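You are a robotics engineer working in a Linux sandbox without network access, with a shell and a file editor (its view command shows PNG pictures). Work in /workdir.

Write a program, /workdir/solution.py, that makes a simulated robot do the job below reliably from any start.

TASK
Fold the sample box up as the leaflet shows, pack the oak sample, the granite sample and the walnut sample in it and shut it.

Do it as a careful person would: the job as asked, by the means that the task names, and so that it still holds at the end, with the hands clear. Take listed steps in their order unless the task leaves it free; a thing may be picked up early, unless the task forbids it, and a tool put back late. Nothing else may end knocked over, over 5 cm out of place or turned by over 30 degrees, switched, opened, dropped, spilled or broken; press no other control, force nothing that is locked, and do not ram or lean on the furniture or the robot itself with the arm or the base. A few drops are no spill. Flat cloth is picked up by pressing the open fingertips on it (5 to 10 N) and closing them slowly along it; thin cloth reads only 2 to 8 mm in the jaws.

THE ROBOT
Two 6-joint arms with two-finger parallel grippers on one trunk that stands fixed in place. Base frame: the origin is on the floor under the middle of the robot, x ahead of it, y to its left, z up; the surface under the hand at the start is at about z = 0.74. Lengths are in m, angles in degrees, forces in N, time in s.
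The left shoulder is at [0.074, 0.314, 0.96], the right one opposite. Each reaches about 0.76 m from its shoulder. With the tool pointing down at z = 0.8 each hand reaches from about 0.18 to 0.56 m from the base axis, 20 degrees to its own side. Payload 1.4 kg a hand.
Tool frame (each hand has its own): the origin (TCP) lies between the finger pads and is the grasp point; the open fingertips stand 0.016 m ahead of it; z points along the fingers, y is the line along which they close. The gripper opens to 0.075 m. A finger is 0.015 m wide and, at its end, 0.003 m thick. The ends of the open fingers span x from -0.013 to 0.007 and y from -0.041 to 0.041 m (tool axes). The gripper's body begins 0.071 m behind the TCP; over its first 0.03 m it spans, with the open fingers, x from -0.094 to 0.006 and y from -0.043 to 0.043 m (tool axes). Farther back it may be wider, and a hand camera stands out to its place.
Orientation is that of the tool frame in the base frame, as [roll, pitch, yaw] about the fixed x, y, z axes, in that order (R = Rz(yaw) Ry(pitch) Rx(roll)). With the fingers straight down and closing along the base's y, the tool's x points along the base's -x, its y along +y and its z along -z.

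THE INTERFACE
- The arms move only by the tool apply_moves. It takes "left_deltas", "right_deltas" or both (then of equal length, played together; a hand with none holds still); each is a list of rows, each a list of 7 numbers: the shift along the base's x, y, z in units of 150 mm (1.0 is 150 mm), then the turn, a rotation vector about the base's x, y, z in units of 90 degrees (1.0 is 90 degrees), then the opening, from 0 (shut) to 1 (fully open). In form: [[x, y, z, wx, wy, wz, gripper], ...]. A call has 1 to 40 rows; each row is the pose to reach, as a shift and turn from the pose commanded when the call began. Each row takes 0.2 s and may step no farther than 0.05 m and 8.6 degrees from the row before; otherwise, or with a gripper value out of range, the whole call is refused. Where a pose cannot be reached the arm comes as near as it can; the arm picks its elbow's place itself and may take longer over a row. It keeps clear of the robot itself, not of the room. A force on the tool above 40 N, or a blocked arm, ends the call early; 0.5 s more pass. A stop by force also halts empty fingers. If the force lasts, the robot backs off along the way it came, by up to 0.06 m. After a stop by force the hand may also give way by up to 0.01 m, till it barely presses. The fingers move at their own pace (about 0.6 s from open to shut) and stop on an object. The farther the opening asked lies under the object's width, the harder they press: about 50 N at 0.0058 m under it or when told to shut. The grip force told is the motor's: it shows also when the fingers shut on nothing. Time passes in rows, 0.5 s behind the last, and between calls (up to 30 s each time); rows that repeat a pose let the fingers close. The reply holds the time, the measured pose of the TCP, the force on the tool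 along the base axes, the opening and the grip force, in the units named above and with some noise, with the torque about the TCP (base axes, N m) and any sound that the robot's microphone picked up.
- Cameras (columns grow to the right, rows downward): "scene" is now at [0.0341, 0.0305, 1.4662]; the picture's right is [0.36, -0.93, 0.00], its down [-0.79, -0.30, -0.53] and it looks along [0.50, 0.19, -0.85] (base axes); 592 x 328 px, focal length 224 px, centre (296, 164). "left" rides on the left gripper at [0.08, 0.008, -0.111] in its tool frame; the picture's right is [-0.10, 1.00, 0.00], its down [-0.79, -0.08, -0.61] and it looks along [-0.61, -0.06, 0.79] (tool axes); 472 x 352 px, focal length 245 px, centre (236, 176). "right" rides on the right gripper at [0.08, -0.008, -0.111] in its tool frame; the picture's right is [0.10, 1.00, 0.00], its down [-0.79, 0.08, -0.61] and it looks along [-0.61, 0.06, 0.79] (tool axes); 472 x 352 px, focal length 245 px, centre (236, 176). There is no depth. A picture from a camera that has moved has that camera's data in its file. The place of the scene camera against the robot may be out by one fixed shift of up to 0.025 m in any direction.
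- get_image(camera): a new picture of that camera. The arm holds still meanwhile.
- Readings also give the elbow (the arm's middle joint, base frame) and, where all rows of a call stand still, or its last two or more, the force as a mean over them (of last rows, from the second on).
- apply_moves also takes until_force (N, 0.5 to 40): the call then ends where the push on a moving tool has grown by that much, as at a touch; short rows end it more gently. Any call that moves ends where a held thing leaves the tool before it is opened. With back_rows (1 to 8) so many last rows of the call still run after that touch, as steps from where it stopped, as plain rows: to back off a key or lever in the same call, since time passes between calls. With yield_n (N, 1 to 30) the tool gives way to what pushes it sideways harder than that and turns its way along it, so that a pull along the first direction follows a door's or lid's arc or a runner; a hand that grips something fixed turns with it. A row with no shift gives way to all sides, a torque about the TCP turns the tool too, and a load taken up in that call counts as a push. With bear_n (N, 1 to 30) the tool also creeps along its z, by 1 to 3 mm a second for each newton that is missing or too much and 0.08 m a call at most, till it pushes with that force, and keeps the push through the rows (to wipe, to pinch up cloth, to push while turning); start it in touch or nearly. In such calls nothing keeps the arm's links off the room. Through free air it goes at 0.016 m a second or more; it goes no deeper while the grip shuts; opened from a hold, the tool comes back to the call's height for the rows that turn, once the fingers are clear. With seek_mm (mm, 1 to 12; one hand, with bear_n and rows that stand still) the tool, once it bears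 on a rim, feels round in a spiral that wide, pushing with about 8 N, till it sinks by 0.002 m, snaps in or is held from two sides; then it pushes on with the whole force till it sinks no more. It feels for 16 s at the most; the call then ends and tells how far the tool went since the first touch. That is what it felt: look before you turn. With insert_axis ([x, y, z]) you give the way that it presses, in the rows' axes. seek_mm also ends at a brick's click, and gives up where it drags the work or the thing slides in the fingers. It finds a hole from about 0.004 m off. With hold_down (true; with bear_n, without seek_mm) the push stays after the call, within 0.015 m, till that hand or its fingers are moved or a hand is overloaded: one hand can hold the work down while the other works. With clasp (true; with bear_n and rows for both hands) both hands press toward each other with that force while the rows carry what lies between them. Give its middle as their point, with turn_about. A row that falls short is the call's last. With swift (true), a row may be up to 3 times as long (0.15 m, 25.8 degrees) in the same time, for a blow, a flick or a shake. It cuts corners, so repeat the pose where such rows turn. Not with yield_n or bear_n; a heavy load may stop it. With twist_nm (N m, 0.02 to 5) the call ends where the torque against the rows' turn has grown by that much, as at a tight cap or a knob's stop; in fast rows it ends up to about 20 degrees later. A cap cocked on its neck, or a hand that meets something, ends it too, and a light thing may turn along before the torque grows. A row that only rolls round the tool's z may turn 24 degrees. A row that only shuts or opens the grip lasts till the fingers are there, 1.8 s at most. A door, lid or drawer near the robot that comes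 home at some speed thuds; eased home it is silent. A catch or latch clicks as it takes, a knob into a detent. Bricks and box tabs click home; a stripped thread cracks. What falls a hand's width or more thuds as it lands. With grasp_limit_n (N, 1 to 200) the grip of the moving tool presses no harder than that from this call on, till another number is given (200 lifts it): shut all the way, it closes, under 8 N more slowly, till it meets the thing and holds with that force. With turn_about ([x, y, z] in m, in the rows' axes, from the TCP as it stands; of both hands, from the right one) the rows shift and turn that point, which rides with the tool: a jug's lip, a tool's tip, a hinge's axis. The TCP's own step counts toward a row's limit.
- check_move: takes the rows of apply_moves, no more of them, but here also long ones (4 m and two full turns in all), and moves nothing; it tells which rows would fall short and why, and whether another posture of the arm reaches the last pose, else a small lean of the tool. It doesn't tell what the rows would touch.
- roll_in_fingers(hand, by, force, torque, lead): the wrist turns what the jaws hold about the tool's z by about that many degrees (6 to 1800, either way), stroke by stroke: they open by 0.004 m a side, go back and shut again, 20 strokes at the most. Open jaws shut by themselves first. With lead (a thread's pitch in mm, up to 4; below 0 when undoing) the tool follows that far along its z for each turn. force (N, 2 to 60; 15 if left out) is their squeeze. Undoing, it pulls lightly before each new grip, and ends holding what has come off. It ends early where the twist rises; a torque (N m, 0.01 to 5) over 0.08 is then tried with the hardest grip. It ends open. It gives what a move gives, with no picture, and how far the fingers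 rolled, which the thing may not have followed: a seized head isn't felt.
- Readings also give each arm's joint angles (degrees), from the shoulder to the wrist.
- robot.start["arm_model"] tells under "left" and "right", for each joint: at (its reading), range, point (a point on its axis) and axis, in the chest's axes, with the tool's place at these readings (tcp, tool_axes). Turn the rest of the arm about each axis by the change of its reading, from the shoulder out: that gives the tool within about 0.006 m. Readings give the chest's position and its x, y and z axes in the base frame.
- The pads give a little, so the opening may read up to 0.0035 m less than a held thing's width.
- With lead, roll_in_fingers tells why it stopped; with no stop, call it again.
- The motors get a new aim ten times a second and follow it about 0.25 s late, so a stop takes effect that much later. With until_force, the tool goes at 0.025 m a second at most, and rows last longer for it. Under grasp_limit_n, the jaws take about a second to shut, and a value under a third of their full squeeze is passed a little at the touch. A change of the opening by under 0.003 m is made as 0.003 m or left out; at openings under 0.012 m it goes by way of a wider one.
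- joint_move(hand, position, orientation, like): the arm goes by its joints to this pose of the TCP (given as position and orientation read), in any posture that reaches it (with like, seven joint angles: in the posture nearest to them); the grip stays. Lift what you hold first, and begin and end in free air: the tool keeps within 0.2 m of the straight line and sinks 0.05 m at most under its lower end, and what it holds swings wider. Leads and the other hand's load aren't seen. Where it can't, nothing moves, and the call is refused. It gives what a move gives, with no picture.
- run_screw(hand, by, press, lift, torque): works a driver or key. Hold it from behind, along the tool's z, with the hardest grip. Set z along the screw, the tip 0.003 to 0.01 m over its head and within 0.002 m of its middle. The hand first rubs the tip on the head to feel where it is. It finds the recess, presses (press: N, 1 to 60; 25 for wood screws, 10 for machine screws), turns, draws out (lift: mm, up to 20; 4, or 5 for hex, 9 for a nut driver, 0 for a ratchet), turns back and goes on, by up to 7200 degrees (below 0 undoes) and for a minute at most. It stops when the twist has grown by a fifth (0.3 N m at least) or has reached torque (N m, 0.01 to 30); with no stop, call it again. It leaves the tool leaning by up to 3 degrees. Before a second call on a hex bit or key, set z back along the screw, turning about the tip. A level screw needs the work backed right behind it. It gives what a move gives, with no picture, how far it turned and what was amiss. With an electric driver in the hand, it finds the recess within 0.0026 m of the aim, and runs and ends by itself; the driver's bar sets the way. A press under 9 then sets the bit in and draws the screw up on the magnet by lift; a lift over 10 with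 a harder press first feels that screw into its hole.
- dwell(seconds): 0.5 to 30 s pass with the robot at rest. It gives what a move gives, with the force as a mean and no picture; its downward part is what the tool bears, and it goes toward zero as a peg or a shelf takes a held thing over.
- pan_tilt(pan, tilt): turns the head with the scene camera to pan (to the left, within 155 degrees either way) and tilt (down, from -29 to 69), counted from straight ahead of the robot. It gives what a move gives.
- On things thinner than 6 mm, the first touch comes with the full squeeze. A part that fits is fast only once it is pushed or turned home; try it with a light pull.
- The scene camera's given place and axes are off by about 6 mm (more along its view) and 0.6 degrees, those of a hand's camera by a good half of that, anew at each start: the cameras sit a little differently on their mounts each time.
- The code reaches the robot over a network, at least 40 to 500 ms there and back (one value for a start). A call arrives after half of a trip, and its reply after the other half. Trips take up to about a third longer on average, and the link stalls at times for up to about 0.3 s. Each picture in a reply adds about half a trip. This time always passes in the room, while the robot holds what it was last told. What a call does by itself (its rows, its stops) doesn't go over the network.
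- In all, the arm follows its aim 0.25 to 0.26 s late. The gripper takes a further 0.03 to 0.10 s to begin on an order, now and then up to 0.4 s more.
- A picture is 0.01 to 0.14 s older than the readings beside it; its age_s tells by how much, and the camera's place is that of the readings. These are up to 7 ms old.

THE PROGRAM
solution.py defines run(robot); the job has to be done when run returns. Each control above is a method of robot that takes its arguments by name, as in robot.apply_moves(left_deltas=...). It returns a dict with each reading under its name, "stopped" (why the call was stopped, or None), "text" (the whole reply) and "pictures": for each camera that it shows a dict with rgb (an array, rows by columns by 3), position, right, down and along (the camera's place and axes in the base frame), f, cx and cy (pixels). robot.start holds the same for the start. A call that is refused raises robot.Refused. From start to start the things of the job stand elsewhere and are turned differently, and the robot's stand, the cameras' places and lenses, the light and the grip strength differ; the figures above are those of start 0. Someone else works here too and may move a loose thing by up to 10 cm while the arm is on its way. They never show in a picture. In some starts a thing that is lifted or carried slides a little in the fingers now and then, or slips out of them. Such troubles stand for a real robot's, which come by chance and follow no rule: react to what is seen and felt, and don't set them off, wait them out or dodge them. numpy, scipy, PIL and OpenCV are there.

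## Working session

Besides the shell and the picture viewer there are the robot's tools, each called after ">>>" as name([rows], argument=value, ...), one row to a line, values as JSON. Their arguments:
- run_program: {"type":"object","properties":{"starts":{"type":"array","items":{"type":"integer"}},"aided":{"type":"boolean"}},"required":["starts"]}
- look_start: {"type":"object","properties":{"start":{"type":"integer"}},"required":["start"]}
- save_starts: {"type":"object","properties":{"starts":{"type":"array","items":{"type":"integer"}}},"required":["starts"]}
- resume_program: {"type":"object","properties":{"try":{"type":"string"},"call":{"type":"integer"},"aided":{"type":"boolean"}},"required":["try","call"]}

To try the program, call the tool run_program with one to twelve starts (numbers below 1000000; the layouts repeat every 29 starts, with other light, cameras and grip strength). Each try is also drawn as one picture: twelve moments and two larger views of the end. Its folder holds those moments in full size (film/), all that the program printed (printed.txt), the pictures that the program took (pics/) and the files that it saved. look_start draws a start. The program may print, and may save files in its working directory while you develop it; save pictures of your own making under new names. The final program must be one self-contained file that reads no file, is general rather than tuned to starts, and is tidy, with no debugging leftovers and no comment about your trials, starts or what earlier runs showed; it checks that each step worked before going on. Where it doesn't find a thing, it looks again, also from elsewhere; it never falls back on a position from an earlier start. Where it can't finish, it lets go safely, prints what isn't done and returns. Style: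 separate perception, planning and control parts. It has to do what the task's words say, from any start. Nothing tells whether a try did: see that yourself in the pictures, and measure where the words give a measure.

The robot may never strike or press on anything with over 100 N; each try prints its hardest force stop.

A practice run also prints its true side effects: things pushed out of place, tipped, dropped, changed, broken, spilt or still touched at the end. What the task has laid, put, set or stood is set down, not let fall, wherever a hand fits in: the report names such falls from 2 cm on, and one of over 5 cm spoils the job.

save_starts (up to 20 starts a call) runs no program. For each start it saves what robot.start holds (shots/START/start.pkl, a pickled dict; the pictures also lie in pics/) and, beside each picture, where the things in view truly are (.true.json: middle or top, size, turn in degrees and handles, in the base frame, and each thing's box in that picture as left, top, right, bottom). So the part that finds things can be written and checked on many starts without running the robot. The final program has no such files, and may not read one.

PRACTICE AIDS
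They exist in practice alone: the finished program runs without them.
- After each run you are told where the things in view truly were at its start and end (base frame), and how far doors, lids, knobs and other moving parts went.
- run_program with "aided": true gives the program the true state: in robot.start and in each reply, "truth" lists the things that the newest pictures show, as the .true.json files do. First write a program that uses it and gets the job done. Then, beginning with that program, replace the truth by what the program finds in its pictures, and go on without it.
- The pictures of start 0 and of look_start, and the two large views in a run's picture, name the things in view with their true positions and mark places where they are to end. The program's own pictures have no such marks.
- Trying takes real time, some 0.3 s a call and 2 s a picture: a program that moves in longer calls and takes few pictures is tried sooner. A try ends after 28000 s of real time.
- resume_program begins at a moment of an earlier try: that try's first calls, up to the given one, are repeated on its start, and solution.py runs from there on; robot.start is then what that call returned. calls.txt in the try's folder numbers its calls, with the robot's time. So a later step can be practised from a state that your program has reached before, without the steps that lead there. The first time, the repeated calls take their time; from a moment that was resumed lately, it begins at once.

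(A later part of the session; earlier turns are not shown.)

```bash
cd /workdir && ls && cat mk.sh rs.sh last.sh && wc -l src/*.py exp/*.py && cat src/geo.py src/ctl.py src/box.py
```

```text
__pycache__
exp
last.sh
mk.sh
mont.py
pics
resume.pkl
rs.sh
runs
shots
solution.py
src
start0
tab.py
v
#!/bin/bash
cd /workdir; cat src/geo.py src/ctl.py src/box.py src/see0.py "$@" > solution.py; python3 -m py_compile solution.py
#!/bin/bash
# rs.sh runfolder n : prepare the state for resuming
cd /workdir; python3 - <<P
import pickle
m=pickle.load(open('runs/$1/states.pkl','rb'));m['n']=$2;assert $2 in m['states'];pickle.dump(m,open('resume.pkl','wb'))
P
#!/bin/bash
# montage of the pictures of the last run: last.sh cols scale [skip]
cd /workdir; R=${RUN:-$(ls -d runs/* | tail -1)}; echo $R
python3 - <<P
import glob,cv2,numpy as np
from mont import mont
fs=[f for f in sorted(glob.glob('$R/pics/*.png')) if not f.split('/')[-1].startswith('000')]
fs=fs[${3:-0}:][:${4:-12}]
ims=[]
for f in fs:
    i=cv2.imread(f)
    if 'scene' not in f: i=i[::-1,::-1]
    else: i=i[:,60:532]
    i=(255*(i/255.)**0.75).astype('u1').copy()
    cv2.putText(i,f.split('/')[-1][:-4],(3,14),0,0.5,(0,255,255),1);ims.append(i)
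mont(ims,'v/a.png',${1:-3},${2:-1.2})
P
   41 src/base.py
   22 src/box.py
  132 src/ctl.py
   72 src/geo.py
   76 src/mot.py
  118 src/see0.py
   18 exp/c1.py
   20 exp/c2.py
   17 exp/e1.py
   21 exp/e10.py
    4 exp/e11.py
   23 exp/e12.py
   19 exp/e13.py
   23 exp/e14.py
   19 exp/e15.py
   26 exp/e2.py
   25 exp/e3.py
   28 exp/e4.py
   30 exp/e5.py
   13 exp/e6.py
   24 exp/e7.py
   28 exp/e8.py
    8 exp/e9.py
   18 exp/g1.py
    5 exp/k0.py
   13 exp/k1.py
   25 exp/k2.py
   13 exp/lay.py
    9 exp/r.py
  232 exp/s1.py
 1122 total
import numpy as np, cv2, pickle, copy
from scipy.ndimage import map_coordinates
from scipy.optimize import least_squares
from collections import namedtuple
from scipy.spatial.transform import Rotation
np.set_printoptions(precision=3,suppress=True,linewidth=170)
X,Y,Z=np.eye(3)
TABLE=0.74
def unit(v):
    v=np.asarray(v,float); return v/np.linalg.norm(v)
def spin(vec):
    return cv2.Rodrigues(np.asarray(vec,float))[0]
def unspin(R):
    return Rotation.from_matrix(R[:3,:3]).as_rotvec()
def pose(p=(0,0,0),R=np.eye(3)):
    T=np.eye(4); T[:3,:3]=R; T[:3,3]=p; return T
def shift(x=0,y=0,z=0):
    return pose(np.array([x,y,z],float)/1000)
def turn(axis,deg,about=(0,0,0)):
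    R=spin(unit(axis)*np.radians(deg)); c=np.asarray(about,float)/1000
    return pose(c-R@c,R)
def inverse(T):
    return pose(-T[:3,:3].T@T[:3,3],T[:3,:3].T)
def apply(T,P):
    return np.asarray(P)@T[:3,:3].T+T[:3,3]
def blend(A,B,s):
    return pose(A[:3,3]+s*(B[:3,3]-A[:3,3]),spin(s*unspin(B[:3,:3]@A[:3,:3].T))@A[:3,:3])
def angle_between(A,B):
    return np.degrees(np.linalg.norm(unspin(A[:3,:3]@B[:3,:3].T)))
def nudge(x):
    return pose(np.asarray(x[:3])/1000,spin(np.radians(x[3:])))
def offset(T):
    return np.r_[T[:3,3]*1000,np.degrees(unspin(T))]
DOWN=pose(R=np.diag([-1.,1,-1]))
JOINTS=[0,1,3,4,5,6]
class Chain:
    def __init__(s,model,chest):
        s.at=np.radians(model['at'])[JOINTS]; s.range=np.radians(model['range'])[JOINTS]
        s.point=apply(chest,np.array(model['point'])[JOINTS]); s.axis=np.array([chest[:3,:3]@unit(a) for a in np.array(model['axis'])[JOINTS]])
        s.tool=chest@pose(model['tcp'],Rotation.from_matrix(np.array(model['tool_axes']).T).as_matrix())
    def corrected(s,x):
        c=copy.copy(s);B=pose(s.point[0])@nudge(x[6:12])@pose(-s.point[0])
        c.at=s.at-np.radians(x[:6]);c.point=apply(B,s.point);c.axis=s.axis@B[:3,:3].T;c.tool=B@s.tool
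        return c
    def forward(s,q):
        R=np.eye(3);t=np.zeros(3);pts=np.empty((6,3));axs=np.empty((6,3))
        for i in range(6):
            pts[i]=R@s.point[i]+t;axs[i]=R@s.axis[i]
            Ri=spin(s.axis[i]*(q[i]-s.at[i]))
            t=t+R@(s.point[i]-Ri@s.point[i]);R=R@Ri
        T=pose(t,R)@s.tool
        return T,np.r_[np.cross(axs,T[:3,3]-pts).T,axs.T],pts
    def solve(s,T,q,margin=0.0,rounds=40):
        q=np.array(q,float);w=np.array([1,1,1,.2,.2,.2])
        for _ in range(rounds):
            T1,J,_=s.forward(q)
            e=w*np.r_[T[:3,3]-T1[:3,3],unspin(T[:3,:3]@T1[:3,:3].T)]
            if np.linalg.norm(e)<1e-4: break
            J=w[:,None]*J
            d=np.linalg.solve(J.T@J+1e-4*np.eye(6),J.T@e)
            q=np.clip(q+d*min(1,0.35/max(np.abs(d).max(),1e-9)),s.range[:,0]+margin,s.range[:,1]-margin)
        return q,np.linalg.norm(e)
    def search(s,T,q=None,margin=0.0):
        az=np.arctan2(*(T[:3,3]-0.2*T[:3,2]-s.point[0])[1::-1])
        best=(None,9)
        seeds=[] if q is None else [q]
        seeds+=[np.r_[az,np.radians(r)] for r in ([20,80,70,90,0],[50,60,10,90,0],[20,100,40,50,-60],[20,100,40,130,60])]
        for q0 in seeds:
            r=s.solve(T,q0,margin)
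            if r[1]<best[1]: best=r
            if best[1]<1e-3: break
        return best
STIFF=np.array([80,80,80,11,11,10.])
LAG=np.radians([.3,.7,.5,.4,.55,.45])
class Trouble(Exception): pass
Aim=namedtuple('Aim','T g F M',defaults=(None,np.zeros(3),np.zeros(3)))
DATA=[]
def tip(T,gap=0.0):
    """tool pose whose fingertip (inner face, gap mm from the middle) is at T"""
    return T@shift(0,-gap,-16)
class Arm:
    def __init__(s,name,start):
        s.name=name
        chest=pose(start['chest position'],Rotation.from_matrix(np.array(start['chest axes']).T).as_matrix())
        s.chain=s.nominal=Chain(start['arm_model'][name],chest); s.fix=np.zeros(18)
        s.read(start); s.sent=s.T.copy(); s.aim=Aim(s.T.copy(),1.0); s.qa=s.q.copy(); s.bias=np.zeros(6); s.way=np.zeros(6); s.lag=LAG.copy(); s.lost=False
    def correct(s,x):
        s.fix=x;s.chain=s.nominal.corrected(x);s.aim=s.aim._replace(T=s.chain.forward(s.qa)[0]);s.T=s.chain.forward(s.q)[0]
    def read(s,r):
        n=s.name
        s.told=pose(r[n+'_position'],Rotation.from_euler('xyz',r[n+'_orientation'],degrees=True).as_matrix())
        s.f=np.array(r.get(n+'_mean force',r[n+'_ft_force'])); s.t=np.array(r[n+'_wrist_torque'])
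        s.w=r[n+'_gripper_width']; s.gf=r[n+'_grip_force']
        s.q=s.nominal.solve(s.told,np.radians(r[n+'_joint angles'])[JOINTS])[0]; s.T=s.chain.forward(s.q)[0]
    def command(s,q,way,aim):
        J=s.chain.forward(q)[1]
        qc=q+s.bias+way*s.lag+J.T@np.r_[aim.F,aim.M]/STIFF
        return s.nominal.forward(np.clip(qc,s.chain.range[:,0]+0.005,s.chain.range[:,1]-0.005))[0]
    def extend(s,out,m,q):
        last,_,q0,way=out[-1] if out else (s.sent,None,s.qa,s.way)
        way=np.clip(way+3*(q-q0)/LAG,-1,1);C=s.command(q,way,m)
        n=int(max(1,np.ceil(np.linalg.norm(C[:3,3]-last[:3,3])/0.048),np.ceil(angle_between(C,last)/8.4)))
        out+=[(blend(last,C,k/n),m,q,way) for k in range(1,n+1)]
    def rows(s,aims,step,deg):
        out=[];a0,q=s.aim,s.qa
        for a in aims:
            if a.g is None: a=a._replace(g=a0.g)
            n=int(max(1,np.ceil(np.linalg.norm(a.T[:3,3]-a0.T[:3,3])*1000/step-1e-6),np.ceil(angle_between(a.T,a0.T)/deg-1e-6),np.ceil(np.linalg.norm(np.subtract(a.F,a0.F))/6)))
            for k in np.arange(1,n+1)/n:
                m=Aim(blend(a0.T,a.T,k),*[np.asarray(x)+k*(np.asarray(y)-x) for x,y in zip(a0[1:],a[1:])])
                q,err=s.chain.solve(m.T,q,0.02)
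                if err>0.003: raise Trouble(f'{s.name} cannot reach {m.T[:3,3]} {m.T[:3,2]} q={np.degrees(q).round()} err {err:.3f}')
                s.extend(out,m,q)
            a0=a
        return out
    def swing(s,aim):
        if aim.g is None: aim=aim._replace(g=s.aim.g)
        q1,err=s.chain.search(aim.T,s.qa,0.02)
        if err>0.003: raise Trouble(f'{s.name} cannot reach {aim.T[:3,3]} {aim.T[:3,2]} q={np.degrees(q1).round()} err {err:.3f}')
        n=int(max(1,np.abs(q1-s.qa).max()/0.1,np.linalg.norm(aim.T[:3,3]-s.aim.T[:3,3])/0.04));out=[]
        for k in np.arange(1,n+1)/n:
            q=s.qa+k*(q1-s.qa);s.extend(out,Aim(s.chain.forward(q)[0],aim.g),q)
        return out
class Rig:
    def __init__(s,robot):
        s.robot=robot; s.truth={}; s.n=0; s.heard=[]; s.note={}; s.film=[]
        start=dict(robot.start)
        try: mem=pickle.load(open('/workdir/resume.pkl','rb')) if start['clock']>0 else None
        except Exception as e: print('no resume state',e); mem=None
        if mem: start['arm_model']=mem['model']
        s.model=start['arm_model']
        s.L=Arm('left',start); s.R=Arm('right',start); s.take(start); s.n=0; s.states={}
        if mem:
            s.n=mem['n'];s.states=mem['states'];s.truth={**mem['states'][s.n]['truth'],**s.truth}
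            for a in (s.L,s.R): a.sent,aim,a.qa,a.bias,a.way,a.lag,fix=mem['states'][s.n][a.name];a.correct(fix);a.aim=Aim(*aim)
            s.note=mem['states'][s.n]['note']
    def save(s):
        s.states[s.n]={a.name:(a.sent,tuple(a.aim),a.qa,a.bias,a.way,a.lag,a.fix) for a in (s.L,s.R)}|{'truth':dict(s.truth),'note':dict(s.note)}
        pickle.dump(dict(model=s.model,states=s.states),open('states.pkl','wb'))
    def take(s,r):
        s.n+=1
        ex=[l for l in r.get('text','').split('\n') if l and not l.startswith(('left_','right_','chest','head pan','clock','stops so far','left joints','right joints'))]
        if ex and 'pictures' in r and not r['pictures'] or any('click' in l or 'thud' in l for l in ex): print('  says:',ex)
        if 'left_position' in r:
            s.last=r; s.L.read(r); s.R.read(r)
        if r.get('truth'): s.truth.update({t['name']:t for t in r['truth']}); s.seen=[t['name'] for t in r['truth']]
        return r
    def image(s,cam):
        r=s.take(s.robot.get_image(camera=cam));s.save()
        p=r['pictures'][cam];a={'left':s.L,'right':s.R}.get(cam)
        pic=Picture(p)
        if a: pic.q=a.q.copy();pic.mount=inverse(a.told)@pic.T;pic.T=a.T@pic.mount@nudge(a.fix[12:])
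        else: pic.T=pic.T@s.note.get('scene',np.eye(4))
        for b in (s.L,s.R):
            for h in (hand_hulls(b.T,b.w) if b is a else arm_hulls(b.T,b.w,b.chain.forward(b.q)[2])): pic.hide(h,3 if b.fix.any() else 8)
        if not a: pic.spread=np.array([2]*3+[.2]*3) if 'scene' in s.note else np.array([15]*3+[.5]*3)
        s.film.append(dict(n=s.n,cam=cam,raw=p,T=pic.T,B=s.note.get('B'),truth=r.get('truth'),hands=[(a.T,a.w,a.chain.forward(a.q)[2]) for a in (s.L,s.R)]));pickle.dump(s.film,open('film.pkl','wb'))
        return pic
    def head(s,pan,tilt): s.take(s.robot.pan_tilt(pan=pan,tilt=tilt));s.save()
    def wait(s,t): s.take(s.robot.dwell(seconds=t));s.save()
    def play(s,rows,hold=0,**kw):
        n=max(len(r) for r in rows.values())+hold
        rows={a:r+[r[-1]]*(n-len(r)) for a,r in rows.items()}
        for i in range(0,n,40):
            args={a.name+'_deltas':[[*((C[:3,3]-a.sent[:3,3])/0.15).tolist(),*(unspin(C[:3,:3]@a.sent[:3,:3].T)/(np.pi/2)).tolist(),float(np.clip(m.g,0,1))] for C,m,_,_ in r[i:i+40]] for a,r in rows.items()}
            res=s.take(s.robot.apply_moves(**args,**kw))
            for a,r in rows.items(): a.sent,a.aim,a.qa,a.way=r[i:i+40][-1]
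            short=[a for a in rows if a.name+' hand out of reach' in res['text']]
            for a in ((s.L,s.R) if res['stopped'] else short):
                J=a.chain.forward(a.q)[1]
                a.sent=a.told.copy() if res['stopped'] else a.nominal.forward(a.q-J.T@np.r_[a.f,a.t]/STIFF)[0]
                a.aim=Aim(a.T.copy(),a.aim.g);a.qa=a.q.copy();a.lost=True
            s.save()
            if res['stopped'] or short: break
        return res
    def move(s,paths,step=25,deg=7,hold=1,**kw):
        return s.play({a:a.rows(w,step,deg) for a,w in paths.items()},hold,**kw)
    def swing(s,aims,hold=1):
        lost=[a for a in aims if a.lost]
        for a in lost: a.lost=False
        res=s.play({a:a.swing(w) for a,w in aims.items()},hold+bool(lost))
        for a in lost:
            if not a.lost:
                W=a.nominal.forward(a.qa)[0];a.sent=pose(a.sent[:3,3]+a.told[:3,3]-W[:3,3],a.told[:3,:3]@W[:3,:3].T@a.sent[:3,:3]);s.move({a:[a.aim]})
        return res
    def settle(s,*arms):
        for a in arms: a.bias=a.bias+a.qa-a.q
        s.move({a:[a.aim] for a in arms})
    def box(s):
        if 'B' in s.note: return s.note['B']
        b=s.truth['sample box']; yaw=b['yaw']+90
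        return pose([*b['centre'][:2],TABLE])@turn(Z,yaw)
    def hinge(s,name): return s.truth['sample box '+name]['now']
    def angles(s):
        ab=lambda n:''.join(w[0] for w in n.split()[2:]).upper()
        b=s.truth.get('sample box')
        return (f"box {b['centre']} {b['yaw']+90} t{b['tilt']} " if b else '')+' '.join(f"{ab(n)}={t['now']:.0f}" for n,t in s.truth.items() if n in s.seen and 'now' in t and abs(t['now'])>1.6)
    def log(s,tag,*arms):
        B=s.box();t=''
        for a in arms:
            t+=f" | {a.name[0]} tip {np.round(apply(inverse(B)@a.T,[0,0,.016])*1000).astype(int)} err {np.round(B[:3,:3].T@(a.T-a.aim.T)[:3,3]*1000).astype(int)} {np.degrees(B[:3,:3].T@unspin(a.T@a.aim.T.T if 0 else a.T[:3,:3]@a.aim.T[:3,:3].T)).round().astype(int)} F {np.round(B[:3,:3].T@a.f).astype(int)} w{a.w*1000:.0f}"
        print(f"[{s.n}] {tag}: {s.angles()}{t}")

PARK={'left':pose([.26,.3,1.0])@DOWN,'right':pose([.27,-.46,1.0])@turn(Z,-37)@DOWN}
Panel=namedtuple('Panel','parent about axis outline')
def panels():
    def both(half): return half+[(u,-v) for u,v in half[::-1]]
    P={'floor':Panel(None,None,None,both([(-76.5,101.5),(76.5,101.5)])),
       'front':Panel('floor',(-76.5,0,1.5),Y,both([(-125.6,101),(-76.5,101)])),
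       'top':Panel('front',(-125.6,0,1.5),Y,both([(-132.4,98.5),(-125.6,98.5)])),
       'inner':Panel('top',(-132.4,0,1.5),Y,both([(-180.3,96),(-132.4,98.5)])),
       'back':Panel('floor',(76.5,0,1.5),-Y,both([(76.5,100.5),(125.4,100.5)])),
       'lid':Panel('back',(125.4,0,1.5),-Y,both([(125.4,97),(269.5,97)])),
       'tuck':Panel('lid',(269.5,0,1.5),-Y,both([(269.5,91),(310,79.5)]))}
    for s in (1,-1):
        m=lambda pts:[(u,v*s) for u,v in pts][::s]
        P['side',s]=Panel('floor',(0,101.5*s,1.5),X*s,m([(-73.2,150.5),(73.2,150.5),(73.2,101.5),(-73.2,101.5)]))
        P['front ear',s]=Panel(('side',s),(-73.2,0,1.5),Y,m([(-133,103),(-133,139.5),(-114,148.7),(-73.2,148.7),(-73.2,103)]))
        P['back ear',s]=Panel(('side',s),(73.2,0,1.5),-Y,m([(73.2,148),(111,148),(130,138.5),(130,103),(73.2,103)]))
        P['wing',s]=Panel('lid',(0,97*s,1.5),X*s,m([(131,97),(137,111),(149,123),(173,137.3),(246,137.3),(263,97)]))
    return P
PANELS=panels()
def frame(B,angles,name):
    p=PANELS[name]
    return B if p.parent is None else frame(B,angles,p.parent)@turn(p.axis,angles.get(name,0),p.about)
TRUE={'front':'front wall','top':'wall top','inner':'inner wall','back':'back wall','lid':'lid','tuck':'lid flap',**{(k,s):f"{'left' if s>0 else 'right'} {n}" for s in (1,-1) for k,n in (('side','side'),('front ear','front ear'),('back ear','back ear'),('wing','lid wing'))}}
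```

```bash
cd /workdir && cat src/see0.py && cat exp/r.py
```

```text
class Picture:
    def __init__(s,p):
        s.rgb=p['rgb'];s.f=p['f'];s.c=np.array([p['cx'],p['cy']])-.5
        s.T=pose(p['position'],Rotation.from_matrix(np.c_[p['right'],p['down'],p['along']]).as_matrix())
        a=cv2.GaussianBlur(s.rgb.astype('f4'),(0,0),0.7)+3
        s.chroma=np.log(a[...,0]/a[...,2]);s.light=np.log(a.mean(2));s.free=np.ones(s.light.shape,'u1')
        s.spread=np.array([1.2]*3+[.2]*3)
    def pixels(s,Q): return Q[...,:2]/np.maximum(Q[...,2:],.01)*s.f+s.c
    def rays(s,x): return np.concatenate([(x-s.c)/s.f,np.ones(x.shape[:-1]+(1,))],-1)
    def hide(s,points,grow=3):
        Q=apply(inverse(s.T),points)
        if Q[:,2].max()>.02:
            hull=cv2.convexHull(s.pixels(Q).clip(-9e3,9e3).astype('i4'))
            cv2.fillConvexPoly(s.free,hull,0);cv2.polylines(s.free,[hull],True,0,2*grow)
def sample(img,x): return map_coordinates(img,[x[...,1],x[...,0]],order=1,mode='nearest')
def hand_hulls(T,width):
    h=width*500
    parts=[[(x,s*(h+y),z) for z,xs,t in rows for x in xs for y in (0,t)] for s in (1,-1) for rows in ([(16,(7,-5),3),(0,(7,-20),6)],[(0,(7,-20),6),(-52,(7,-66),22),(-72,(7,-84),22)])]
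    parts.append([(x,y,z) for x in (-94,12) for y in (-62,62) for z in (-69,-100)])
    return [apply(T,np.array(p)/1000) for p in parts]
def cube(p,r): return p+r*(np.indices((2,2,2)).reshape(3,-1).T*2-1)
def arm_hulls(T,width,joints):
    ends=[*joints[1:5],apply(T,[-.044,0,-.1]),apply(T,[.07,0,-.13])]
    return hand_hulls(T,width)+[np.r_[cube(a,.04),cube(b,.04)] for a,b in zip(ends,ends[1:])]
def rim_points(name,step=5):
    poly=np.array(PANELS[name].outline,float);rows=[]
    hinges=[p for k,p in PANELS.items() if p.parent is not None and name in (k,p.parent)]
    for a,b in zip(poly,np.roll(poly,-1,0)):
        n=int(np.linalg.norm(b-a)//step);d=unit(b-a)
        if any(np.abs(np.cross(np.c_[[a,b],[1.5,1.5]]-h.about,h.axis)).max()<.2 for h in hinges): continue
        rows+=[np.r_[a+(b-a)*(k+.5)/n,0,d,0] for k in range(n)]
    return np.reshape(rows,(-1,6))
NAMES=list(PANELS);HINGES=NAMES[1:]
def lineage(k): return [] if PANELS[k].parent is None else [k]+lineage(PANELS[k].parent)
RIM=np.concatenate([np.c_[r,np.full(len(r),i)] for i,k in enumerate(NAMES) for r in [rim_points(k)]])
MOVED=np.array([[h in lineage(k) for h in HINGES] for k in NAMES])
def all_frames(B,angles):
    F={'floor':B}
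    for k in HINGES: p=PANELS[k];F[k]=F[p.parent]@turn(p.axis,angles.get(k,0),p.about)
    return np.array([F[k] for k in NAMES])
def depth(F,rays):
    """distance along each ray (as a multiple of it) to each panel, inf where it misses"""
    out=np.full((len(F),len(rays)),np.inf)
    for i,T in enumerate(F):
        o=-T[:3,3]@T[:3,:3]*1000;d=rays@T[:3,:3]*1000
        t=(1.5-o[2])/np.where(np.abs(d[:,2])<1e-9,1e-9,d[:,2]);q=o[:2]+t[:,None]*d[:,:2]
        a=np.array(PANELS[NAMES[i]].outline,float);e=np.roll(a,-1,0)-a
        inside=((q[:,None,0]-a[:,0])*e[:,1]-(q[:,None,1]-a[:,1])*e[:,0]>=0).all(1)&(t>0)
        out[i,inside]=t[inside]
    return out
Edges=namedtuple('Edges','x n Q panel bare')
def visible_edges(p,F,rim=RIM):
    i=rim[:,6].astype(int);R=F[i,:3,:3]
    Q=np.einsum('nij,nj->ni',R,rim[:,:3]/1000)+F[i,:3,3];D=np.einsum('nij,nj->ni',R,rim[:,3:6]);up=R[:,:,2]
    out=np.cross(up,D);side=np.cross(Q,D);side*=np.sign((side*out).sum(1))[:,None]
    Q=Q+up*np.where((side*up).sum(1)>0,.003,.0007)[:,None]
    n=side[:,:2]/np.linalg.norm(side[:,:2],axis=1)[:,None];x=p.pixels(Q);H,W=p.free.shape
    ok=(Q[:,2]>.03)&(x[:,0]>4)&(x[:,0]<W-5)&(x[:,1]>4)&(x[:,1]<H-5)
    x,n,Q,i=x[ok],n[ok],Q[ok],i[ok];k=np.arange(len(i))
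    t=depth(F,Q);t[i,k]=np.inf;beyond=depth(F,p.rays(x+4*n))
    ok=(t.min(0)>.985)&(sample(p.free,x)>0)&(np.abs(beyond-Q[:,2]).min(0)>.008)
    return Edges(x[ok],n[ok],Q[ok],i[ok],np.isinf(beyond.min(0))[ok])
def contrast(p,e,s):
    G=e.x[:,None]+s[None,:,None]*e.n[:,None];h=1.3*e.n[:,None]
    dc=sample(p.chroma,G-h)-sample(p.chroma,G+h);dl=np.abs(sample(p.light,G-h)-sample(p.light,G+h))
    return np.where(e.bare[:,None],dc,dl)*(sample(p.free,G)>0)
def measure(p,e,reach):
    s=np.arange(-reach-.5,reach+.6,.5);g=contrast(p,e,s)
    k=np.clip((np.minimum(g,.5)*(1-.4*(s/reach)**2)).argmax(1),1,len(s)-2);i=np.arange(len(k));a,b,c=g[i,k-1],g[i,k],g[i,k+1]
    d=s[k]+.5*np.clip(.5*(a-c)/np.minimum(a-2*b+c,-1e-6),-1.5,1.5)
    return d,(b>np.where(e.bare,.12,.08))&(a>0)&(c>0)
Fit=namedtuple('Fit','B angles sure cameras doubt share')
def fit(pics,B,angles,loose={},box=(10,10,.3,.1,.1,3),reaches=(12,8,5,3,2,2)):
    nh=len(HINGES);spread=np.r_[box,[loose.get(k,1e-3) for k in HINGES],np.ravel([p.spread for p in pics])]
    x=np.zeros(len(spread));a0=np.array([angles.get(k,0.) for k in HINGES])
    def unpack(x): return B@nudge(x[:6]),dict(zip(HINGES,a0+x[6:6+nh])),[p.T@nudge(c) for p,c in zip(pics,x[6+nh:].reshape(-1,6))]
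    for reach in reaches:
        B1,A,cams=unpack(x);W=all_frames(B1,A);Js=[];ds=[];ws=[];tried=[]
        for j,(p,T) in enumerate(zip(pics,cams)):
            F=inverse(T)@W;e=visible_edges(p,F);d,ok=measure(p,e,reach);Q=e.Q
            g=np.c_[e.n,-(e.n*Q[:,:2]).sum(1)/Q[:,2]]*p.f/Q[:,2:]
            J=np.zeros((len(Q),len(x)));R=F[0,:3,:3]
            J[:,:6]=np.c_[g@R/1000,np.radians(np.cross(Q-F[0,:3,3],g)@R)]
            for h,k in enumerate(HINGES):
                P=PANELS[k];J[:,6+h]=np.radians(np.cross(Q-apply(F[h+1],np.array(P.about)/1000),g)@(F[h+1,:3,:3]@P.axis))*MOVED[e.panel,h]
            J[:,6+nh+6*j:12+nh+6*j]=-np.c_[g/1000,np.radians(np.cross(Q,g))]
            Js.append(J[ok]);ds.append(d[ok]);ws.append(np.where(e.bare,1,.4)[ok]);tried.append(len(ok))
        J,d,w0=map(np.concatenate,(Js,ds,ws));dx=np.zeros(len(x));w=w0
        for _ in range(6):
            r=d-J@dx;w=w0/(1+(r/max(.5,reach/5))**2)/max(.7,reach/2)**2
            H=J.T@(w[:,None]*J)+np.diag(spread**-2.);dx=np.linalg.solve(H,J.T@(w*d)-x/spread**2)
        x=x+dx
    B1,A,cams=unpack(x);C=np.linalg.inv(H)
    return Fit(B1,A,dict(zip(HINGES,np.sqrt(np.diag(C))[6:])),cams,C,((np.abs(r)<1).sum(),sum(tried)))
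TIPS=np.array([[5.4,39.2,16],[5.4,-39.2,16]])/1000
def find_tips(pics):
    p=pics[0];a=np.exp(np.percentile([q.light for q in pics],70,axis=0)).astype('f4');out=[];r=20;z=6
    for x in p.pixels(apply(inverse(p.mount),TIPS)):
        im=cv2.warpAffine(a,np.array([[1/z,0,x[0]-r],[0,1/z,x[1]-r]]),(2*r*z,2*r*z),flags=cv2.WARP_INVERSE_MAP|cv2.INTER_CUBIC)
        m=(im<(np.median(im[:6*z])+np.percentile(im[-5*z:],15))/2).astype('u1');lab=cv2.connectedComponents(m)[1]
        yy,xx=np.nonzero(lab==np.bincount(lab[-1][lab[-1]>0]).argmax())
        out.append(np.array([xx[yy<=yy.min()+2*z].mean(),yy.min()])/z+x-r)
    return np.array(out)
SPREAD=np.r_[[.7,.7,1,2.5,2.5,2.5],[5]*3,[.4]*3,[3.5]*3,[.4]*3]
def calibrate(arm,pics,B,slack):
    seen=[]
    for p in pics:
        p.spread=np.array([20]*3+[4]*3);f=fit([p],B,{},box=[1e-3]*6,reaches=(30,20,12,8,5,3,2,2))
        if f.share[0]>60: seen.append((p,inverse(B)@f.cameras[0],np.linalg.cholesky(np.linalg.inv(f.doubt[-6:,-6:]+np.diag([.7]*3+[.15]*3)**2)).T))
    tips=find_tips(pics);p0=pics[0]
    place=lambda x:B@nudge([x[18],x[19],0,0,0,x[20]])
    def res(x):
        c=arm.nominal.corrected(x);K=nudge(x[12:18])
        r=[W@offset(inverse(c.forward(p.q)[0]@p.mount@K)@place(x)@M) for p,M,W in seen]
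        return np.r_[np.ravel(r),(p0.pixels(apply(inverse(p0.mount@K),TIPS))-tips).ravel()/.4,x/np.r_[SPREAD,slack,slack,slack/5]]
    o=least_squares(res,np.r_[arm.fix,0,0,0],loss='soft_l1',f_scale=2)
    print(arm.name,len(seen),'views',o.x.round(1),'rms',np.sqrt((o.fun[:-25].reshape(-1,6)**2).mean(0)).round(1))
    arm.correct(o.x[:18]);return place(o.x)
def run(robot):
    g=Rig(robot);L,R=g.L,g.R;B=g.box()
    T=hand(B,-72,0,54,-30,0,0)
    g.swing({R:aim(up(T,30),0)})
    for F in (8,16,28):
        g.move({R:[aim(T,0,F=-F*Z)]},hold=3);state(g,peek=1);g.log('press',R)
    g.move({R:[aim(T,0),aim(up(T,40),0)]})
    B,A=survey(g,hand(B,-20,0,110,-90,30,10));g.log('rolled')
    g.wait(30);state(g,peek=1);g.log('later')
```

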